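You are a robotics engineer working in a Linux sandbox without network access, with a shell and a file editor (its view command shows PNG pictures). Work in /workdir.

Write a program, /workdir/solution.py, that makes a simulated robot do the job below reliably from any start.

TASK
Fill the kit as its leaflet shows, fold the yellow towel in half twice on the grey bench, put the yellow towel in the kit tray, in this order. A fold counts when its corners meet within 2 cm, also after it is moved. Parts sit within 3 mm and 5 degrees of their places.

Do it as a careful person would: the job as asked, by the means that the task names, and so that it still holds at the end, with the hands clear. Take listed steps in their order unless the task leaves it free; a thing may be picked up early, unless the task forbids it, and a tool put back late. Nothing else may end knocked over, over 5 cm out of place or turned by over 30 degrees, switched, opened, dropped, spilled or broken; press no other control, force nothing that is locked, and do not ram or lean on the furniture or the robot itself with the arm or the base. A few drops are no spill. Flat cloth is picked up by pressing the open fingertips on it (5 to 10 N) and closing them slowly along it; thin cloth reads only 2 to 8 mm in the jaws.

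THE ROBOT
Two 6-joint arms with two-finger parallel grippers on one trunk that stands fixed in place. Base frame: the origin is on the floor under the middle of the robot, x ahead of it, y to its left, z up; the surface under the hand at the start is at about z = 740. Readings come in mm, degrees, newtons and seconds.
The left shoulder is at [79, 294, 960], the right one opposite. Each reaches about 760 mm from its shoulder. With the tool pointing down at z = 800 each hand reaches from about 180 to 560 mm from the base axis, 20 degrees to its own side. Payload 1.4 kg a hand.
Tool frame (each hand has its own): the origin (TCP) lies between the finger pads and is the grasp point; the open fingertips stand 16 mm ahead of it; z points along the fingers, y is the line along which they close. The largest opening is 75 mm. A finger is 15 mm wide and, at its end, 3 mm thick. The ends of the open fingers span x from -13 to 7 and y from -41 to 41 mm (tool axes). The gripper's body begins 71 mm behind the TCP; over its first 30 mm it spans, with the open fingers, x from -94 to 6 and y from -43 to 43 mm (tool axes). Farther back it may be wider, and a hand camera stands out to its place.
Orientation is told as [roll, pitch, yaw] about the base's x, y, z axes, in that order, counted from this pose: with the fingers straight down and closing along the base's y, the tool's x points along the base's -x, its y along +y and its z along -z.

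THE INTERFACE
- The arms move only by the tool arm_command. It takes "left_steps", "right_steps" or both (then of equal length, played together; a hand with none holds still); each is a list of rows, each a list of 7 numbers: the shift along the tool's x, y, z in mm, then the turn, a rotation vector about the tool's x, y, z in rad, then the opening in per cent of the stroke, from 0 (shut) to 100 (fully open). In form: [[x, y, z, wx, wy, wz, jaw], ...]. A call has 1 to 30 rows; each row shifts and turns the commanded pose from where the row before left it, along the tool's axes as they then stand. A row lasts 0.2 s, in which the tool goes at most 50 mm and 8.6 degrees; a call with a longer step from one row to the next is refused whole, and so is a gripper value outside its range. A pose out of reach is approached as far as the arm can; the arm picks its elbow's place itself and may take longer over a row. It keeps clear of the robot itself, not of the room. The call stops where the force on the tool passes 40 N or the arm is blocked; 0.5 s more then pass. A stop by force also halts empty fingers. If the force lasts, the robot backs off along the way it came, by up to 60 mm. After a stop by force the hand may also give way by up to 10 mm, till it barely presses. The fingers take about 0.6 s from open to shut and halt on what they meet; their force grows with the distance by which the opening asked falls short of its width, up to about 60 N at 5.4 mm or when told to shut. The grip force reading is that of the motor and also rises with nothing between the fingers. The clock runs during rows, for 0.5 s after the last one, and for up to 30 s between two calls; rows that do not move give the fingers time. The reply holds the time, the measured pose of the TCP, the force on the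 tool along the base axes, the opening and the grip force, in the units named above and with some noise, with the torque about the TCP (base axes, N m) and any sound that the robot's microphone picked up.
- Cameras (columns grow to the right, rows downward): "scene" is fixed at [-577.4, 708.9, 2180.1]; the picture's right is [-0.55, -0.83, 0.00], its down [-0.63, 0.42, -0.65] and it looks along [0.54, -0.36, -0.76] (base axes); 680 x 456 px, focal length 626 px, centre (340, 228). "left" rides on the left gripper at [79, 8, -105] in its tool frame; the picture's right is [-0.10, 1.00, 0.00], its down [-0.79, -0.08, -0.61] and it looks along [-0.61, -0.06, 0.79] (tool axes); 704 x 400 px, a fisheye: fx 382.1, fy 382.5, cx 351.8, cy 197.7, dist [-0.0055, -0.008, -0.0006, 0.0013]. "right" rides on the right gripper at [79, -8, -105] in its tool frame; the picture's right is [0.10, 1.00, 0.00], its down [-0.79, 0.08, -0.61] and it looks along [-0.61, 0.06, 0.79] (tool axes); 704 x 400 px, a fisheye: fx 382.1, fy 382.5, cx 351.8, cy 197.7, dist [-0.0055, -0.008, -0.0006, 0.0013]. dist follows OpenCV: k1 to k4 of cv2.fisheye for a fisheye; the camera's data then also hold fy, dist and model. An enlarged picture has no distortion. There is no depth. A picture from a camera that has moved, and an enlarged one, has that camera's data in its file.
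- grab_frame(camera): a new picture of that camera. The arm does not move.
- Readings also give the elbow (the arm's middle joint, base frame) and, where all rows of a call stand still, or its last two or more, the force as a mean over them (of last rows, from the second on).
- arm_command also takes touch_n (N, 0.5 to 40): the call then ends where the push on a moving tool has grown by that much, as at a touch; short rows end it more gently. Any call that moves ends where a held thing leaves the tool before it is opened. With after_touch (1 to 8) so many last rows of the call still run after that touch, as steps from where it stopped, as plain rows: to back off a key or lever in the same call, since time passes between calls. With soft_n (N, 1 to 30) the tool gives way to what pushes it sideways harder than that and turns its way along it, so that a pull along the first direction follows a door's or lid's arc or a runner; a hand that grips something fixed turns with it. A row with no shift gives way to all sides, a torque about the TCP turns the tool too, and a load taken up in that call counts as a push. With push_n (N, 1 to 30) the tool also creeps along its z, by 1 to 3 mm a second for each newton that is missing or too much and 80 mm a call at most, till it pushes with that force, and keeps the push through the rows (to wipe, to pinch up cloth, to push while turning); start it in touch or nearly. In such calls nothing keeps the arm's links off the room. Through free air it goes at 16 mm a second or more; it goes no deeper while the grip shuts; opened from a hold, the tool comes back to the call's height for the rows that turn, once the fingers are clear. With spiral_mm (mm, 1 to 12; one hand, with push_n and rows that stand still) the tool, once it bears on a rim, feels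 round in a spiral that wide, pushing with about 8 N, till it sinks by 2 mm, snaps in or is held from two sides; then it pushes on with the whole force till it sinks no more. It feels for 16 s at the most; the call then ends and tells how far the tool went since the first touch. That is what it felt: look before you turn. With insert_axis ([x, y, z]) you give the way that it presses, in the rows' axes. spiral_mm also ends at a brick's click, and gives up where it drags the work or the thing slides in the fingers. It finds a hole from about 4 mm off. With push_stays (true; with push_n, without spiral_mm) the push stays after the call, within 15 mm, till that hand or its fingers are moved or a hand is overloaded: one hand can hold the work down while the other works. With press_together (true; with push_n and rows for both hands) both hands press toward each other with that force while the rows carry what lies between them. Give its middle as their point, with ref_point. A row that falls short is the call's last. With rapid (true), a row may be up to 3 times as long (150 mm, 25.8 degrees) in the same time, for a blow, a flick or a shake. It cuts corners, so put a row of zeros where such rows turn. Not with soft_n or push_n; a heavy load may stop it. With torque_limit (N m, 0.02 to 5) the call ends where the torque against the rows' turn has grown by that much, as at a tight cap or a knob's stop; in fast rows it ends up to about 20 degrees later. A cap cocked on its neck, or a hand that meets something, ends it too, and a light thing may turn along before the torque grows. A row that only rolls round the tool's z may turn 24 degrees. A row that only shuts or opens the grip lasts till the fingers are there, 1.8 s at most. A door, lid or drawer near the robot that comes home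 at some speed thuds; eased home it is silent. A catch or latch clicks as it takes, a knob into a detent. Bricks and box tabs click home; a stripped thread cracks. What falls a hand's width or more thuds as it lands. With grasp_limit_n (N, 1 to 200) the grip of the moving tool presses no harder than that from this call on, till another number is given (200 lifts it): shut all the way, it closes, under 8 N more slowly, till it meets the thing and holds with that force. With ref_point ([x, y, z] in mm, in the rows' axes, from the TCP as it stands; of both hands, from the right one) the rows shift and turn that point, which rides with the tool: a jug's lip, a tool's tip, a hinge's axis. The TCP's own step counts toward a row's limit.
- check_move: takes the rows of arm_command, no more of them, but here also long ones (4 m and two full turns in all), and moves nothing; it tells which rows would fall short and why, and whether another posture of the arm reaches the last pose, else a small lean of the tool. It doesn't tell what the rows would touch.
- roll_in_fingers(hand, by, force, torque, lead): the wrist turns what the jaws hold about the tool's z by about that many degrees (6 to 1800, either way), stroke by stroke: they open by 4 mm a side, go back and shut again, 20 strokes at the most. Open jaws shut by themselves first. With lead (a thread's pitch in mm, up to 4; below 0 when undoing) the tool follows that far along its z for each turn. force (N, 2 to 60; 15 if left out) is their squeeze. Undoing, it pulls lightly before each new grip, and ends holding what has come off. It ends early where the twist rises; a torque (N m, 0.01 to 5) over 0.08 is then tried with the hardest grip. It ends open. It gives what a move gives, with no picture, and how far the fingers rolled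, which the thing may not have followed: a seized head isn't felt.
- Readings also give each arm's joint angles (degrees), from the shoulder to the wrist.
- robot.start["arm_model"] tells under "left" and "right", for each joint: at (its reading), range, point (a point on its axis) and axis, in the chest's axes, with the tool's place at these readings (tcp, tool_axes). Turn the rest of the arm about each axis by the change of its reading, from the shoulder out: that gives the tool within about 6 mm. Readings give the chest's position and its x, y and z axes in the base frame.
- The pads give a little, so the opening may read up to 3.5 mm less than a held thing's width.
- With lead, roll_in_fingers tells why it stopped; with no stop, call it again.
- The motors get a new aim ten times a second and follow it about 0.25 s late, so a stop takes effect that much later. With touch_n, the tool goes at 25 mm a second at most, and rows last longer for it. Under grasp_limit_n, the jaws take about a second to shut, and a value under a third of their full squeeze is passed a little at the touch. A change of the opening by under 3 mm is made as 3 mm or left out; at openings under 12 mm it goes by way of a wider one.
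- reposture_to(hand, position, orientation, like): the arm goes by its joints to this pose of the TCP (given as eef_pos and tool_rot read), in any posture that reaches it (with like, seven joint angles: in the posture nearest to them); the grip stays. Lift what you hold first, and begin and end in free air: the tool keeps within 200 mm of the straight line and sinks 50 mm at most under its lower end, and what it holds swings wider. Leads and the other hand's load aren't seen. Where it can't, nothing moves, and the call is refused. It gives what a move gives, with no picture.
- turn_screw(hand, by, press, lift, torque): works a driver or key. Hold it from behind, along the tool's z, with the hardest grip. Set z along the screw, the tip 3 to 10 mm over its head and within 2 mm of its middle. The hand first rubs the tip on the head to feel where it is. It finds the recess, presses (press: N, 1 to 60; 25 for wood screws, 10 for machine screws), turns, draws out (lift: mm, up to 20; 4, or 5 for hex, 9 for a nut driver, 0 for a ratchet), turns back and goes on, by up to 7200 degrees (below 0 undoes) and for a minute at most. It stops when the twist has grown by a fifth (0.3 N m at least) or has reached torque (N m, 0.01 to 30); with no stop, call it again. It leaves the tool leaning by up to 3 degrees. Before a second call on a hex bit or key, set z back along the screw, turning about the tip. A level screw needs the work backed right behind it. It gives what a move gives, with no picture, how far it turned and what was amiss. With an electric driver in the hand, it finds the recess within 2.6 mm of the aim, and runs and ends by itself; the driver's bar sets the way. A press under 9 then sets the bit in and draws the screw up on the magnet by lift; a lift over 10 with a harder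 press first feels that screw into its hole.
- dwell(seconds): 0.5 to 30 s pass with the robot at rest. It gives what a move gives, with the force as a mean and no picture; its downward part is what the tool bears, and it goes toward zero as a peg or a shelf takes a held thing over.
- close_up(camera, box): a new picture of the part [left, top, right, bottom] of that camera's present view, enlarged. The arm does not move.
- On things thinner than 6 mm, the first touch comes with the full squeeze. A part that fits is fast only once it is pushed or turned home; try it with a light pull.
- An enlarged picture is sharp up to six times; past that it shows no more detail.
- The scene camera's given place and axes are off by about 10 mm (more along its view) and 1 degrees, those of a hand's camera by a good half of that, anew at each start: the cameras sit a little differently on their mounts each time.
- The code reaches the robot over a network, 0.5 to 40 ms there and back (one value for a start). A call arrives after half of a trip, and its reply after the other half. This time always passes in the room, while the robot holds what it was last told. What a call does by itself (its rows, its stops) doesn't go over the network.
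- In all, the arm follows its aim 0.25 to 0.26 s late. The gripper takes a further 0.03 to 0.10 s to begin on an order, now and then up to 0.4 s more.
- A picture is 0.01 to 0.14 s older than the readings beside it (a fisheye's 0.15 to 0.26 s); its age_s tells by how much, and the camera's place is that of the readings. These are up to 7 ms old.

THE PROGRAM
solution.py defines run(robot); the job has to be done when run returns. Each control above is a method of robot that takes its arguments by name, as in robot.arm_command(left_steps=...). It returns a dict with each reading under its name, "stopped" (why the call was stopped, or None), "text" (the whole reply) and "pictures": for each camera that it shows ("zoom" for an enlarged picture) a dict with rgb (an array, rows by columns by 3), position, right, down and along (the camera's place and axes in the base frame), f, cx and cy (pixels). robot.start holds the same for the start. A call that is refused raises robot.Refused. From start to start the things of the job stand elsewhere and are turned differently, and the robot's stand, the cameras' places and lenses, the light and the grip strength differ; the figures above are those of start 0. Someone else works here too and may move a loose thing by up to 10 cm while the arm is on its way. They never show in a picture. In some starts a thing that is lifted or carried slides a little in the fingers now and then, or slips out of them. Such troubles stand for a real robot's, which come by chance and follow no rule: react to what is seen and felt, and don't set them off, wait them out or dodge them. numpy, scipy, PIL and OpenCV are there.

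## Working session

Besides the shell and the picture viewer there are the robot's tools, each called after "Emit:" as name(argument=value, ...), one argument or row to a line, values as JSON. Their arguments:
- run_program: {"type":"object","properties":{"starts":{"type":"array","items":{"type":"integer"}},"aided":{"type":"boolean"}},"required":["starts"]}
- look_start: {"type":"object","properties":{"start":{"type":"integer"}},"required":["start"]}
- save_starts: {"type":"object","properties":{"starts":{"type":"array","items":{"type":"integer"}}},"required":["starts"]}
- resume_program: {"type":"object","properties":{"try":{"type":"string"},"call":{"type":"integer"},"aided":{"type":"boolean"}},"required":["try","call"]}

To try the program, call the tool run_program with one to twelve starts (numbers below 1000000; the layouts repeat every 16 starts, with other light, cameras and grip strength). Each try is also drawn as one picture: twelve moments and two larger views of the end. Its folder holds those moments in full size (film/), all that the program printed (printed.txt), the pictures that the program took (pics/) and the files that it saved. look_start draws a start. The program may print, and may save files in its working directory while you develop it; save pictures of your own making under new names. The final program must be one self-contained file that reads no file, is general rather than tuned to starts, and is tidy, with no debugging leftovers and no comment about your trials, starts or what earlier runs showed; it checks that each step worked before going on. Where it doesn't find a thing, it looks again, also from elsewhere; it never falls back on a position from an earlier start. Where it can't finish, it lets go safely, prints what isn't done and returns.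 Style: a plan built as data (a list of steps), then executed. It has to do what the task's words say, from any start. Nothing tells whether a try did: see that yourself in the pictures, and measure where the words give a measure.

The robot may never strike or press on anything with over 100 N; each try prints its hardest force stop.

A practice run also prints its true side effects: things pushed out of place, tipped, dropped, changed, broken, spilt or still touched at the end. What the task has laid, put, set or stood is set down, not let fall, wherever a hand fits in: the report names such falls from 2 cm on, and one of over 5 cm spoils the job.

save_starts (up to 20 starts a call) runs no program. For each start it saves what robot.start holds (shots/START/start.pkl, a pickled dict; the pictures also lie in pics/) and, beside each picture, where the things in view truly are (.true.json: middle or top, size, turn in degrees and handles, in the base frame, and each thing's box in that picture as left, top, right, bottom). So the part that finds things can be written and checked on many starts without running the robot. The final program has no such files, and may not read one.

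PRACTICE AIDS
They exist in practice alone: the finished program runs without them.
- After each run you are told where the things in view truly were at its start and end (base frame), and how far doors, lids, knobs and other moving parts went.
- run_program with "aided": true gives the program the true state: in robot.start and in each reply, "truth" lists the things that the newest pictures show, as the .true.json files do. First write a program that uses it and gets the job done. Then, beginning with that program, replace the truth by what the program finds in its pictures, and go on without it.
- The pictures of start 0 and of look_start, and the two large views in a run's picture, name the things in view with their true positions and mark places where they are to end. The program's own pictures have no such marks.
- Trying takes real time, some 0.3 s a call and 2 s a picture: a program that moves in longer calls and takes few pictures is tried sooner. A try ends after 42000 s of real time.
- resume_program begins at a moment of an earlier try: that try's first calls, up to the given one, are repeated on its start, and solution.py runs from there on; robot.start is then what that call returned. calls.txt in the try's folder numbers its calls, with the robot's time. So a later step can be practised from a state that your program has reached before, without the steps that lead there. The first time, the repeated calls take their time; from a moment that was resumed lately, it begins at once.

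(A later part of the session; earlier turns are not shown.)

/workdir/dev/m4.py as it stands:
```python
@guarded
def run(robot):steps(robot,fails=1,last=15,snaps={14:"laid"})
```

View /workdir/dev/v.png

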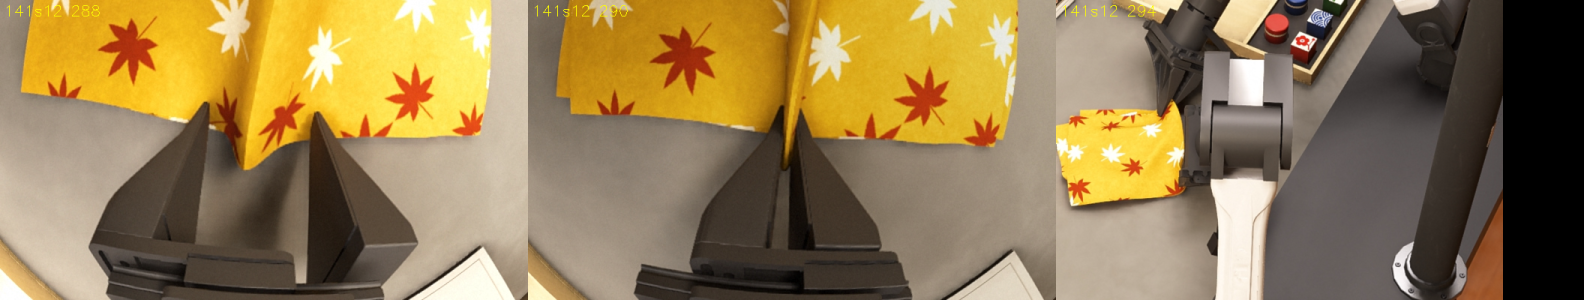

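```bash
cd /workdir && ls && wc -l src/*.py && ls runs | tail -8 && cat go.sh mk.sh
```

```text
__pycache__
dev
ed
fl.sh
go.sh
lg.sh
mk.sh
pics
rn.sh
runs
rv.sh
shots
sm.py
solution.py
src
src_bite
src_c15
src_c16
src_c17
src_face
src_hem
src_mid
src_pull
src_ridge
src_two
start0
vt.sh
   495 src/a_base.py
   158 src/b_tray.py
   216 src/c_cell.py
   281 src/d_parts.py
    81 src/e_leaflet.py
   301 src/f_kit.py
   169 src/g_towel.py
   288 src/h_cloth.py
   267 src/i_fold.py
    88 src/j_plan.py
  2344 total
138_start15
138_start3
138_start4
138_start6
138_start7
139_start12
140_start12
141_start12
#!/bin/bash
cd /workdir; printf '@guarded\ndef run(robot):steps(robot,%s)\n' "$1" > dev/m4.py; ./mk.sh dev/m4.py
#!/bin/bash
cd /workdir; cat src/[a-y]_*.py dev/dbg.py "$@" > solution.py; python3 -m py_compile solution.py; cat src/[a-y]_*.py > dev/sol.py; cat >> dev/sol.py <<'F'

import pickle
np.set_printoptions(precision=1,suppress=True,linewidth=200)
VIEWS=[{}]
def log(*a):print(*a)
def views(run):
    L=pickle.load(open(f'/workdir/runs/{run}/views.pkl','rb'))
    for l in L:
        v=View.__new__(View);v.__dict__.update(l['view']);
        if v.rgb.ndim<3:v.rgb=cv2.imdecode(v.rgb,-1);v.clear=cv2.imdecode(v.clear,-1)
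        v.clear=v.clear.astype(np.float32);l['view']=v
    return L
def TT(truth):
    t=truth['kit tray'];return inverse(pose([*t['centre'][:2],740],yawed(t['yaw']+90)))
def _mk(c,d):o=c.__new__(c);o.__dict__.update(d);return o
def _work(d):
    w=_mk(Workplace,d);w.left,w.right=w.arms=[_mk(Arm,{**a,'lens':_mk(View,a['lens'])}) for a in d['arms']];w.orders=[_mk(Part,o) for o in d['orders']]
    w.parts={w.orders[i]:_mk(Part,p) for i,p in d['parts'].items()};w.filled={w.orders[i] for i in d['filled']};w.towel=d['towel'] and _mk(Shape,d['towel']);return w
def cp(run,n):return _work(pickle.load(open(f'/workdir/runs/{run}/cp{n}.pkl','rb'))['w'])
def say(*a):pass
F
echo "def rel(*a):return ''" >> dev/sol.py
grep '^def told' dev/dbg.py >> dev/sol.py
```

```bash
cd /workdir && cat src/i_fold.py
```

```text
# ---------------------------------------------------------------- folding the towel

def ahead(work, x, y, yaw=0.0):
    """The frame on the bench that faces as the robot does, so far ahead and to the left of the point between its shoulders."""
    return pose(raised((work.left.shoulder + work.right.shoulder) / 2), yawed(work.facing)) @ pose([x, y, 0], yawed(yaw))


def free_stretch(work):
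    """From how far ahead to how far ahead the hands can lay cloth on the bench."""
    edge, leaflet = apply(inverse(ahead(work, 0, 0)), [raised(BENCH[0]), work.leaflet[0][:3, 3]])[:, 0]
    return max(edge + 50, 255), min(leaflet, 550)


def open_ground(work):
    """How far ahead the middle of the open towel has to lie, to be clear of the bench's edge."""
    return max(apply(inverse(ahead(work, 0, 0)), raised(BENCH[0]))[0] + 178, 360)


def slide_tray(work, goal):
    """Take the tray by its side wall and slide it to this pose."""
    arm, wall = work.right, np.array([-15, TRAY_WALL / 2 - TRAY_HALF[1], 11])
    work.park(work.left)
    for _ in range(4):
        refind_tray(work, arm)
        distance, angle = gap(work.tray, goal)
        if distance < 12 and angle < 5:
            return
        leans = np.arange(-20, 45, 4)
        grips = tip_pose(wall, hand_axes(0, leans))
        room = np.min([hand_room(work, arm, tray @ grips, 30) for tray in (work.tray, goal)], 0)
        grip = grips[np.argmax(np.minimum(room, 1) - 0.01 * abs(leans))]
        arm.jaw = 30
        work.swing(arm, shifted(work.tray @ grip, 35 * UP))
        work.move({arm: [work.tray @ grip]}, step=10)
        work.set_jaws({arm: 0}, grasp_limit_n=40)
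        if arm.width > TRAY_WALL / 3:
            work.move({arm: [goal @ grip]}, step=12, rest=1)
            work.settle({arm: goal @ grip}, 4)
            work.bear_down([arm], 0)
            work.tray = levelled(arm.tool @ inverse(grip))
        work.set_jaws({arm: 30})
        work.move({arm: [shifted(arm.tool, 50 * UP)]}, step=15)
    raise Failure("the tray would not slide")


def make_room(work):
    """Slide the tray to the right, out of the way of the towel."""
    y = np.clip(ahead(work, 380, -400)[1, 3], BENCH[0, 1] + TRAY_HALF[1] + 10, 0)
    slide_tray(work, pose([0, y, 0]))


def trail_out(work):
    """Lift the towel by the corner that stands out most, or failing that anywhere, and trail it out across the bench.

    What only the right hand can reach is just brought over to the left one.
    """
    shape = work.towel
    middle = shape.points.mean(0)
    corners = sorted(shape.corners(), key=lambda corner: corner.doubt - length(corner.tip - middle) / 20 + work.random.uniform())
    spots = [(corner.tip, corner.inward) for corner in corners] + [(tip, heading(middle - tip)) for tip in shape.points[::30]]
    for arm, (tip, inward) in itertools.product(work.arms, spots):
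        side = np.sign(wrapped(inward - work.facing))
        tools = plan_pinch(work, [tip + 46 * toward(inward)], [inward], [inward - 90 * side], 40, [arm])
        if tools:
            break
    else:
        raise Failure("the towel cannot be reached")
    log('trail', told(tools), tip, round(inward))
    pinch(work, tools)
    hanger, hang = Hanger(work, tools, inward), 1.28 * TOWEL_SIDE
    end = ahead(work, 370, -110, 90) if side > 0 else ahead(work, 430, 400, -105)
    hanger.go([at_height(blend(hanger.frame, end @ pose([hang, 0, 0]), 0.4), 180)])
    hanger.lay_out(end, hang, hang + 50)


def hang_out(work, tools, inward):
    """Lift the towel by two spots of its rim, stretch it and lay it down again, toward the robot or away from it."""
    pinch(work, tools)
    hanger, hang = Hanger(work, tools, inward), TOWEL_SIDE - 50
    middle = ahead(work, open_ground(work), 50, 180 * (abs(wrapped(inward - work.facing)) > 90))
    hanger.go([at_height(blend(hanger.frame, middle, share), share * (hang + 70)) for share in (0.35, 1)])
    middle = work.outward(work.left, middle, max(hanger.tighten() / 2 - 150, 0))
    hanger.lay_out(middle @ pose([-105, 0, 0]), hang, hang + 50)


def rim_grips(work):
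    """Pinches for both hands on the towel's trailing rim, with the heading from them into the cloth; or None."""
    for ends in work.towel.chords(PINCH_INSET)[:40]:
        inward = heading(ends[1] - ends[0]) + 90
        yaw = work.facing + wrapped(inward - work.facing, 180)
        tools = plan_pinch(work, ends, [inward - 35, inward + 35], [yaw, yaw], 30)
        if tools:
            log('pair', ends.round().ravel(), round(length(ends[1] - ends[0])), round(inward), told(tools))
            return tools, inward
    return None


def lies_open(work):
    """Whether all four corners of the towel lie out, whatever pleats are left where it was held."""
    tips = np.array([corner.tip for corner in work.towel.quadrangle()])
    return work.towel.share > 0.72 and min(length(tips[1] - tips[2]) - 12, length(tips[0] - tips[3])) > TOWEL_SIDE - 42


def spread_towel(work):
    """Lift the towel and lay it out again till it lies open."""
    see_towel(work)
    for _ in range(7):
        grips = work.towel.share > 0.32 and rim_grips(work)
        if grips:
            hang_out(work, *grips)
        else:
            trail_out(work)
        see_towel(work)
        if lies_open(work):
            return
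        mark(work)
    raise Failure("the towel does not lie open yet")


def smooth_towel(work):
    """Draw the open towel flat along its diagonals, till its outline is the full rectangle."""
    for count in range(6):
        tips = np.array([corner.tip for corner in work.towel.quadrangle()])
        slacks = TOWEL_DIAGONAL - length(tips[:2] - tips[2:])
        log('slacks', slacks)
        if slacks.max() < 12 and work.towel.rectangle()[2] < 11:
            closeups(work)
            return
        if count < 5:
            smooth(work, tips[np.argmax(slacks)::2], max(*slacks, 0), ahead(work, open_ground(work), 50)[:2, 3])
            see_towel(work)
    raise Failure("the towel does not lie flat")


def fold_once(work):
    """Lift the towel by its middle line with both hands and lay it down doubled, the crease toward the robot."""
    frame, size, _ = work.towel.rectangle()
    width, depth = TOWEL_SIDES if size[1] < TOWEL_SIDE - 2 else TOWEL_SIDES[::-1]
    places, axis = apply(frame, [[(size[0] - depth) / 2, side * (width / 2 - 45), 0] for side in (-1, 1)]), heading(frame[:3, 0])
    tools = plan_pinch(work, places, [axis] * 2, [(axis - 90, axis + 90)] * 2)
    if tools is None:
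        raise Failure("the open towel cannot be reached")
    pinch(work, tools, 50)
    log('F1', told(tools), tips(work, frame), rel(frame))
    work.towel_size = np.array([depth / 2, width])
    hanger = Hanger(work, work.arms, work.facing)
    hanger.widen(4)
    hanger.double(ahead(work, open_ground(work) / 2 + 115, 30, -20), depth / 2 - 20, 225, 12, 40)
    end = ahead(work, 0.75 * open_ground(work) + 85, 10, -48) @ pose([-depth / 4, 0, 0])
    hanger.go([end @ twist([0, 0, 9, 0, -40, 0])], 10, 1)
    say(work, 'turned')
    work.set_jaws({arm: 18 for arm in work.arms})
    hanger.go([end @ twist([-35, 0, 35, 0, -40, 0])], 12)
    hanger.withdraw()


def fold_again(work):
    """Lift the doubled towel by its middle line and lay it down doubled again, the crease toward the tray.

    A pinch on top would catch only the upper layer of the open edge. So the left hand first lifts the crease,
    which raises a ridge through both layers, and the right hand takes that ridge without pressing on it.
    """
    (left, right), (frame, (width, depth), _) = work.arms, work.towel.rectangle()
    crease, yaw = frame @ pose([-width / 2, 0, 0]), heading(frame[:3, 0])
    tools, cost = cheapest({left: pinches(work, left, apply(crease, [16, 0, 0]), yaw + 90, yaw),
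                            right: pinches(work, right, apply(crease, [width - 28, 0, 10]), yaw + 90, yaw)})
    log('F2', round(cost), told(tools))
    if cost >= IMPOSSIBLE:
        raise Failure("the doubled towel cannot be reached")
    pinch(work, {left: tools[left]}, 50)
    work.move({left: [shifted(tools[left], 62 * UP)]}, step=8)
    log('tent', tips(work, frame)[0], rel(frame))
    right.jaw = 52
    high, *low = ({right: shifted(tools[right], z * UP + x * crease[:3, 0])} for x, z in ((70, 85), (20, 50), (0, 0)))
    work.reach(right, eased(work, high)[right], 120)
    glide(work, low, 12, 1)
    full(work, right)
    clamp(work, [right])
    log('ridge', right.width, tips(work, frame), rel(frame))
    full(work, right)
    if not all(map(holds, work.arms)):
        raise Failure("the fingers did not catch the cloth")
    work.towel_size = np.array([depth / 2, width])
    hanger = Hanger(work, work.arms, yaw + 90)
    hanger.widen(3)
    hanger.double(ahead(work, open_ground(work) / 2 + 110, -85, 42), depth / 2 - 30, 225, 14, 45)


def change_grip(work):
    """Let go of the folded towel; the right hand slides to the middle of its crease and stays there, open."""
    (left, right), bar = work.arms, pose(np.zeros(3), yawed(work.towel_trailing))
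    along = bar[:3, 1]
    work_jaws(work, [right], 32, right.tool[:3, 3] - 100 * UP)
    distance = (apply(left.aim, FINGERTIP * UP) - apply(right.aim, FINGERTIP * UP)) @ along + 16 - work.towel_size[1] / 2
    glide(work, [{left: left.aim, right: shifted(right.aim, distance * along)}], 5, 1, bar)
    say(work, 'slid')
    work.set_jaws({left: 24})
    glide(work, [{left: shifted(left.aim, x * along + z * UP)} for x, z in ((35, 15), (50, 60), (70, 110))], 12, 0, bar)
    work.set_jaws({left: 0})
    say(work, 'alone')
    full(work, right)


def check_fold(work):
    """See that the towel's outline is the rectangle that the first fold should have left."""
    see_towel(work, 3.0)
    _, size, stray = work.towel.rectangle()
    closeups(work)
    if abs(size - work.towel_size).max() > 14 or stray > 12:
        raise Failure("the towel's corners do not meet")


def check_stack(work):
    """See that the twice folded towel has straight and square edges where it lies free of the right hand."""
    hand = pose(raised(apply(work.right.tool, FINGERTIP * UP)), yawed(work.towel_trailing))
    see_towel(work, 5.0, beyond=hand @ pose([45, 0, 0]))
    _, size, stray = work.towel.rectangle()
    closeups(work)
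    if abs(size - work.towel_size)[1] > 14 or stray > 12:
        raise Failure("the towel's corners do not meet")


def stow_towel(work):
    """Take the folded towel by its crease, turn it toward the tray and draw it over the wall into the bay."""
    arm, (frame, size, _) = work.right, work.towel.rectangle()
    work.park(work.left)
    clamp(work, [arm], arm.tool[:3, 3] - 100 * UP)
    full(work, arm)
    if not holds(arm):
        raise Failure("the fingers did not catch the folded towel")
    hanger = Hanger(work, [arm], heading(frame[:3, 0]))
    middle = pose(apply(inverse(hanger.frame) @ frame, [(size - work.towel_size)[0] / 2, 0, 0]))
    log('middle', middle[:2, 3])
    end = work.tray @ pose(BAY_MIDDLE, yawed(90)) @ inverse(middle)
    turning = at_height(hanger.frame, 36) @ middle, end @ pose([260, 0, 32]) @ middle
    hanger.go([blend(*turning, share) @ inverse(middle) for share in np.linspace(0, 1, 6)], 10)
    say(work, 'turned')
    hanger.go([end @ pose([x, 0, z]) for x, z in ((215, 90), (140, 90), (65, 60), (0, 26))], 12, 1)
    work_jaws(work, hanger.hands, 20, hanger.frame[:3, 3] - 100 * UP)
    hanger.go([end @ pose([-42, 0, 42]), end @ pose([-70, 0, 80])], 8)
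    say(work, 'out')
    work.expect_towel(end @ middle, [-130, -120], [130, 120])


def pat_towel(work):
    """Press the four stacked corners flat."""
    see_towel(work, TRAY_FLOOR + 5, convex=True)
    pat(work, work.towel.quadrangle()[1])


def check_tray(work):
    """See that the towel lies inside the tray's bay, still folded."""
    see_towel(work, TRAY_FLOOR + 5, convex=True)
    _, size, stray = work.towel.rectangle()
    closeups(work)
    if abs(apply(inverse(work.tray), raised(work.towel.points)) - BAY_MIDDLE).max() > TRAY_HALF[1]:
        raise Failure("the towel is not inside the bay")
    if abs(size - work.towel_size).max() > 18 or stray > 18:
        raise Failure("the towel has come unfolded")


def fetch_tray(work):
    """Slide the tray back to where it was found."""
    if gap(work.tray, np.eye(4))[0] > 12:
        slide_tray(work, np.eye(4))
```

```bash
cd /workdir && cat src/h_cloth.py src/j_plan.py
```

```text
# ---------------------------------------------------------------- handling cloth

PINCH_FORCE, PINCH_SPAN, PINCH_INSET = 7.0, 58.0, 36.0
# Turns of a hand about the axes of a hanger, those that disturb the cloth least coming first.
NUDGE_COST = np.array([1, 0.3, 1.3])
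NUDGES = np.array(sorted(itertools.product(range(-72, 73, 8), repeat=3), key=lambda angles: length(NUDGE_COST * angles)))
IMPOSSIBLE = 1000


def tip_pose(place, axes):
    """The hand's pose with the lowest edge of its fingertips at this place."""
    drop = np.minimum(axes[..., 2, 0] * 7, axes[..., 2, 0] * -13)
    return pose(place - FINGERTIP * axes[..., 2] - drop[..., None] * UP, axes)


def hand_room(work, arm, tools, opening=20.0):
    """How freely the hand can take each pose; negative where it cannot."""
    room = np.minimum(arm.slack(tools) - 2, arm.body_room(tools) - 8)
    shape = hand_points(arm, opening)
    points, margin = apply_each(tools[room > 0], shape), np.where(shape[:, 2] > -20, -10, 8)
    rooms = [points[..., 2] - margin, work.leaflet_room(points) - 10, work.tray_room(points) - margin / 2,
             parts_room(work, points, None) - 4]
    room[room > 0] = np.minimum(room[room > 0], np.min(rooms, (0, 2), initial=10))
    return room


def cheapest(choices):
    """Given each hand's poses with their costs: the best set in which the arms keep apart, and its cost."""
    picks = {arm: np.argsort(costs)[:90] for arm, (_, costs) in choices.items()}
    tools, costs = ([choices[arm][column][pick] for arm, pick in picks.items()] for column in (0, 1))
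    total = costs[0]
    if len(choices) == 2:
        total = np.add.outer(*costs) + crowding(arms_apart(*zip(choices, tools)) / 3 - 7)
    best = np.unravel_index(np.argmin(total), total.shape)
    return {arm: poses[k] for arm, poses, k in zip(choices, tools, best)}, total[best]


def crowding(room):
    """The cost of having so little room."""
    return 5 * np.maximum(5 - room, 0) + IMPOSSIBLE * (room <= 0)


def eased(work, tools, bar=np.eye(4)):
    """The poses nearest to these that the hands can take with their fingertips in the same places."""
    for count, enough in ((1, 15), (300, IMPOSSIBLE), (len(NUDGES), np.inf)):
        turns = bar[:3, :3] @ turn(np.radians(NUDGES[:count])) @ bar[:3, :3].T
        choices = {}
        for arm, tool in tools.items():
            poses = pose(apply(tool, FINGERTIP * UP), turns @ tool[:3, :3]) @ pose(-FINGERTIP * UP)
            choices[arm] = poses, length(NUDGES[:count] * NUDGE_COST) + crowding(hand_room(work, arm, poses))
        best, cost = cheapest(choices)
        if cost < enough:
            break
    return best


def glide(work, stations, step, rest=0, bar=np.eye(4)):
    """Take the fingertips through these sets of poses, the hands turning only as far as they must."""
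    path = [{arm: arm.aim for arm in stations[0]}]
    for station in stations:
        tools = eased(work, station, bar)
        if max(gap(path[-1][arm], tools[arm])[1] for arm in tools) > 12:
            path.append(eased(work, {arm: blend(path[-1][arm], tools[arm], 0.5) for arm in tools}, bar))
        path.append(tools)
    work.move({arm: [tools[arm] for tools in path[1:]] for arm in path[0]}, step, rest)
    if max(gap(arm.tool, tool)[0] for arm, tool in path[-1].items()) > 35:
        raise Failure("the hands did not get where they were sent")


def pinches(work, arm, place, axes, yaws, tilt=0.0):
    """Poses with their costs for a pinch along one of the headings `axes`, the middle one for choice.

    The hand faces roughly one of the `yaws`; `tilt` lowers the finger at the back.
    """
    axis, yaw, lean = (values.ravel() for values in np.meshgrid(axes, yaws, np.arange(-30, 55, 3)))
    tilts = turn(np.radians(tilt) * raised(toward(axis - 90)))
    tools = tip_pose(place, tilts @ hand_axes(axis + 90 * np.sign(wrapped(yaw - axis)), lean))
    room = np.minimum(hand_room(work, arm, tools, 55), arm.slack(shifted(tools, 40 * UP)))
    return tools, abs(lean) + 1.7 * abs(axis - np.mean(axes)) + 12 * abs(arm.angles_for(tools)[:, 5]) + crowding(room)


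def plan_pinch(work, places, axes, yaws, play=0, hands=None):
    """The best hands and poses for pinches at one or two places on the bench, or None."""
    places, slews = raised(places), np.arange(-play, play + 1, 10)
    places[:, 2] = TRAY_FLOOR * (work.tray_room(places + UP) < 0)
    teams = [arms for arms in itertools.permutations(hands or work.arms, len(places))
             if (places[0] - places[-1]) @ (arms[0].shoulder - arms[-1].shoulder) >= 0]
    plans = [cheapest({arm: pinches(work, arm, place, axis + slews, yaw)
                       for arm, place, axis, yaw in zip(arms, places, axes, yaws)}) for arms in teams]
    tools, cost = min(plans, key=lambda plan: plan[1])
    return tools if cost < IMPOSSIBLE else None


def holds(arm):
    return arm.squeeze > 1.2 and arm.width > 1.5


def hover(work, tools, openings):
    """Bring the open hands over these poses, each from its own side."""
    for arm in work.arms:
        if arm not in tools:
            work.park(arm)
    above = eased(work, {arm: work.outward(arm, shifted(tools[arm], 85 * UP), 120 * (len(tools) - 1)) for arm in tools})
    for arm, opening in zip(tools, np.broadcast_to(openings, len(tools))):
        arm.jaw = opening
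    for arm in sorted(above, key=work.is_parked):
        work.reach(arm, above[arm], 120)
    work.move({arm: [shifted(tool, 55 * UP)] for arm, tool in tools.items()}, step=20, rest=1)


def pinch(work, tools, openings=PINCH_SPAN, anchor=None):
    """Press the open fingertips on the cloth and gather it into a ridge; a hand that misses tries again, opened wider."""
    hover(work, tools, openings)
    for _ in range(3):
        work.move({arm: [shifted(tool, 12 * UP)] for arm, tool in tools.items()}, step=20, rest=1)
        work.move({arm: [shifted(tool, UP)] for arm, tool in tools.items()}, step=6)
        work.bear_down(tools, PINCH_FORCE)
        if anchor is not None:
            ways = {arm: unit(raised(arm.tool[:3, 1]) * (arm.tool[:3, 1] @ (anchor - arm.tool[:3, 3]))) for arm in tools}
            work.move({arm: [arm.preloaded(arm.tool, PINCH_FORCE * (0.3 * way - UP))] for arm, way in ways.items()}, step=6)
        clamp(work, tools, anchor)
        tools = {arm: tool for arm, tool in tools.items() if not holds(arm)}
        if not tools:
            return
        full(work, *tools)
        work.move({arm: [shifted(tool, 25 * UP)] for arm, tool in tools.items()}, step=12)
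        work.set_jaws({arm: STROKE for arm in tools})
    raise Failure("the fingers did not catch the cloth")


def work_jaws(work, arms, opening, anchor=None):
    """Take the jaws slowly to this opening; the finger nearer to the point `anchor` stays in its place."""
    count, paths, openings = int(max(abs(arm.jaw - opening) for arm in arms) / 4.4) + 1, {}, {}
    for arm in arms:
        way = arm.aim[:3, 1] * [1, 1, abs(arm.aim[2, 1]) > 0.4]
        way *= 0 if anchor is None else np.sign(way @ (anchor - arm.aim[:3, 3]))
        openings[arm] = [*np.linspace(arm.jaw, opening, count)[1:], opening, opening]
        paths[arm] = [shifted(arm.aim, (arm.jaw - jaw) / 2 * way) for jaw in openings[arm]]
    work.follow(paths, openings, grasp_limit_n=9)


def clamp(work, arms, anchor=None):
    """Shut the jaws gently on the cloth, and harder where it resists."""
    work_jaws(work, arms, 0, anchor)
    log('pinch', *[(a.hand[0], a.width) for a in arms])
    wads = {arm: 0 for arm in arms if arm.width > 7}
    if wads:
        work.set_jaws(wads, grasp_limit_n=35)
        log('wad', *[a.width for a in wads])


class Hanger:
    """The hands that hold the cloth, moved as one rigid bar.

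    The bar's frame lies midway between the fingertips, with y along the bar; the cloth trails along x.
    """

    def __init__(self, work, arms, trailing):
        tips = [apply(arm.tool, FINGERTIP * UP) for arm in arms]
        if len(tips) == 2:
            trailing += wrapped(heading(tips[0] - tips[1]) + 90 - trailing, 180)
        self.work = work
        self.frame = pose(raised(np.mean(tips, 0)), yawed(trailing))
        self.hands = {arm: inverse(at_height(self.frame, tip[2])) @ arm.tool for arm, tip in zip(arms, tips)}
        self.sides = {arm: np.sign(round(apply(hand, FINGERTIP * UP)[1])) for arm, hand in self.hands.items()}

    @property
    def place(self):
        return self.frame[:2, 3]

    @property
    def loaded(self):
        return all(map(holds, self.hands))

    def go(self, frames, step=25.0, rest=0):
        """Carry the bar through these frames."""
        spans = [(*ends, int(max(np.divide(gap(*ends), (170, 35)))) + 1) for ends in zip([self.frame, *frames], frames)]
        frames = [blend(first, second, (k + 1) / count) for first, second, count in spans for k in range(count)]
        glide(self.work, [{arm: frame @ hand for arm, hand in self.hands.items()} for frame in frames], step, rest, frames[-1])
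        self.frame = frames[-1]

    def widen(self, distance):
        self.hands = {arm: shifted(hand, [0, self.sides[arm] * distance / 2, 0]) for arm, hand in self.hands.items()}

    def tighten(self):
        """Draw the hands apart till the cloth holds them back; returns how far apart they are then."""
        for _ in range(10):
            self.widen(24)
            self.go([self.frame], 6, 1)
            asked, span = (length(np.subtract(*(apply(tool, FINGERTIP * UP) for tool in tools)))
                           for tools in (self.hands.values(), [arm.tool for arm in self.hands]))
            if asked - span > 11 or not self.loaded:
                break
        log('taut', asked, span)
        self.widen(span - asked - 3)
        return span

    def trail(self, end, stations, step):
        """Trail the cloth onto the bench toward the frame `end`; a station is a distance from it, a height and a tilt."""
        frames = [end @ twist([x, 0, z, 0, -tilt, 0]) for x, z, tilt in stations]
        self.go(frames[:1], 22, 4)
        say(self.work, 'hung')
        self.go(frames[1:], step, 1)
        say(self.work, 'laid')
        self.work.expect_towel(end, [-50, -180], [stations[0][1] + 20, 180])

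    def withdraw(self):
        """Rise from the cloth and feel that none of it has stayed between the fingers."""
        self.widen(90)
        self.go([at_height(levelled(self.frame), 110)])
        self.work.set_jaws({arm: 0 for arm in self.hands}, grasp_limit_n=200)
        say(self.work, 'free')
        if any(map(holds, self.hands)):
            raise Failure("the cloth clings to the fingers")

    def lay_out(self, end, hang, run):
        """Lay out cloth that hangs that far down over the distance `run`, and smooth out the pinched ridges.

        The hands come down toward the cloth, so that a drooping corner is not tucked under; that leaves a pleat.
        """
        beyond = end @ pose([40, 0, 0])
        tools = {arm: beyond @ hand for arm, hand in self.hands.items()}
        tools, cost = cheapest({arm: pinches(self.work, arm, raised(apply(tool, FINGERTIP * UP)),
                                             heading(tool[:3, 1]) + np.arange(-60, 61, 10), heading(tool[:3, 1]) - 90)
                                for arm, tool in tools.items()})
        log('release', round(cost), told(tools))
        self.hands = {arm: inverse(beyond) @ tool for arm, tool in tools.items()}
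        stations = [(run, hang + 30), (run - 30, hang - 10), (0.8 * hang, 0.75 * hang), (0.48 * hang, 0.45 * hang), (20, 55)]
        self.trail(end, [(min(x, run), z, 0) for x, z in stations], 25)
        self.widen(-16)
        self.go([end @ pose([30, 0, 36]), end @ pose([60, 0, 3])], 7)
        self.work.bear_down(self.hands, 4)
        work_jaws(self.work, self.hands, STROKE, apply(end, [hang, 0, 0]))
        say(self.work, 'open')
        self.go([end @ pose(45 * UP)], 12)
        self.withdraw()

    def double(self, end, hang, run, clearance, tilt):
        """Lift cloth by its middle till its halves hang together, and draw it down flat over the distance `run`.

        The ends brush the bench for a long way first, so that no corner is tucked under.
        """
        self.go([at_height(self.frame, z) for z in (60, hang + clearance + 12)], 15)
        stations = [(run, hang + clearance, 0), (run - 25, hang + clearance / 2 - 6, 0), (hang + 5, hang - 22, 0.1),
                    (0.75 * hang, 0.67 * hang, 0.3), (0.55 * hang, 0.42 * hang, 0.55), (42, 26, 0.9), (0, 9, 1)]
        self.trail(end, np.array(stations) * [1, 1, tilt], 15)


def smooth(work, tips, slack, middle):
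    """Draw two opposite corners of the open towel apart by `slack`, and brush their tips outward and flat.

    The corner that lies nearer to the point `middle` goes farther.
    """
    ways = unit(tips - tips[::-1])
    axis = heading(ways[0])
    tools = plan_pinch(work, tips - 34 * ways, [axis] * 2, [(axis - 90, axis + 90)] * 2, 60)
    if tools is None:
        raise Failure("the towel's corners cannot be reached")
    log('smooth', told(tools), round(slack))
    draws = np.clip(slack / 2 + ways @ (middle - tips.mean(0)), 0, slack)

    def station(distances, z):
        shifts = raised(np.c_[distances] * ways, z)
        return eased(work, {arm: shifted(tool, shift) for (arm, tool), shift in zip(tools.items(), shifts)})

    def pressing(distances):
        return {arm: arm.preloaded(tool, -5 * UP) for arm, tool in station(distances, 0).items()}

    hover(work, tools, 0)
    for stations in ([station(0, 15), station(0, 2), pressing(0), pressing(0), pressing(draws)],
                     [station(draws + x, z) for x, z in ((0, 6), (30, 5), (28, 1))] + [pressing(draws + 28)]):
        work.move({arm: [poses[arm] for poses in stations] for arm in tools}, step=8, rest=1)
        say(work, 'stroked')
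    glide(work, [station(draws + 28, z) for z in (20, 90)], 20)


def pat(work, corner, sweep=False):
    """Press a corner of the cloth flat; with `sweep`, first brush it outward in case it has turned over."""
    way = toward(corner.inward)
    tools = plan_pinch(work, [corner.apex + 18 * way], [corner.inward], [corner.inward + np.array([-90, 90])], 80)
    if tools:
        stations = [(48, 40), (48, 7), (26, 9), (8, 14), (-2, 8), (-4, 3)] if sweep else [(0, 25), (0, 4)]
        hover(work, tools, 0)
        work.move({arm: [shifted(tool, raised(x * way, z)) for x, z in stations] for arm, tool in tools.items()}, 7, 1)
        work.bear_down(tools, 4)
        work.move({arm: [shifted(tool, 60 * UP)] for arm, tool in tools.items()}, step=12)


# ---------------------------------------------------------------- the plan

def let_go(work):
    """Lower whatever the hands hold, release it and rise clear."""
    for arm in work.arms:
        arm.forget_command()
    laden = [arm for arm in work.arms if holds(arm)]
    if laden:
        overhang = BENCH[0, 0] + 150 - min(arm.tool[0, 3] for arm in laden)
        if work.towel is not None and overhang > 0:
            work.move({arm: [shifted(arm.tool, [overhang, 0, 0])] for arm in laden}, step=20)
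        lowered = {arm: [at_height(arm.tool, min(arm.tool[2, 3], GRIP_HEIGHT - PAD_AHEAD))] for arm in laden}
        work.move(lowered, step=10, touch_n=12)
        work.set_jaws({arm: arm.width + JAW_SPARE if work.towel is None else 60 for arm in laden})
    low = [arm for arm in work.arms if arm.tool[2, 3] < 80]
    if low:
        work.move({arm: [drawn_back(arm.tool), at_height(work.outward(arm, drawn_back(arm.tool), 60 * (len(low) - 1)), 110)]
                   for arm in low}, step=12)


def clear_hands(work):
    for arm in work.arms:
        work.park(arm)


@dataclass(frozen=True)
class Step:
    """One step of the plan. When it fails, the work is taken up again `back` steps before it."""

    task: str
    action: Callable
    arguments: tuple = ()
    back: int = 0
    tries: int = 2


JOB = [
    Step("find the kit tray", find_tray),
    Step("calibrate the left arm", calibrate_arm, ("left",)),
    Step("calibrate the right arm", calibrate_arm, ("right",)),
    Step("find the leaflet", find_leaflet),
    Step("read the leaflet", read_leaflet, back=1),
    Step("find the kit's parts", find_parts),
    Step("put the ink jars in their pockets", fill_pockets, ("jar",), back=1, tries=3),
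    Step("put the stamps in their pockets", fill_pockets, ("stamp",), back=2, tries=3),
    Step("check the kit", check_kit, back=3, tries=3),
    Step("slide the tray aside", make_room),
    Step("spread the towel", spread_towel, tries=8),
    Step("smooth the towel", smooth_towel, back=1, tries=12),
    Step("fold the towel once", fold_once, back=2, tries=5),
    Step("check the first fold", check_fold, back=3, tries=6),
    Step("fold the towel again", fold_again, back=1, tries=5),
    Step("let go of the folded towel", change_grip, back=5, tries=5),
    Step("check the second fold", check_stack, back=6, tries=6),
    Step("put the towel in the tray", stow_towel, back=7, tries=6),
    Step("pat the towel's corners flat", pat_towel),
    Step("check the towel in the tray", check_tray, back=9, tries=4),
]
TIDYING = [
    Step("slide the tray back", fetch_tray),
    Step("take the hands clear", clear_hands),
]


def execute(work, plan):
    """Work through the plan; returns the steps that are left undone."""
    position, failures = 0, Counter()
    while position < len(plan):
        step = plan[position]
        try:
            step.action(work, *step.arguments)
            position += 1
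        except (Failure, work.robot.Refused) as trouble:
            print(f"Trouble in the step '{step.task}': {trouble}.")
            let_go(work)
            failures[step] += 1
            if failures[step] == step.tries:
                break
            position -= step.back
    return plan[position:]


def run(robot):
    work = Workplace(robot)
    undone = execute(work, JOB) + execute(work, TIDYING)
    print("Not done: " + "; ".join(step.task for step in undone) if undone else "The job is done.")
```

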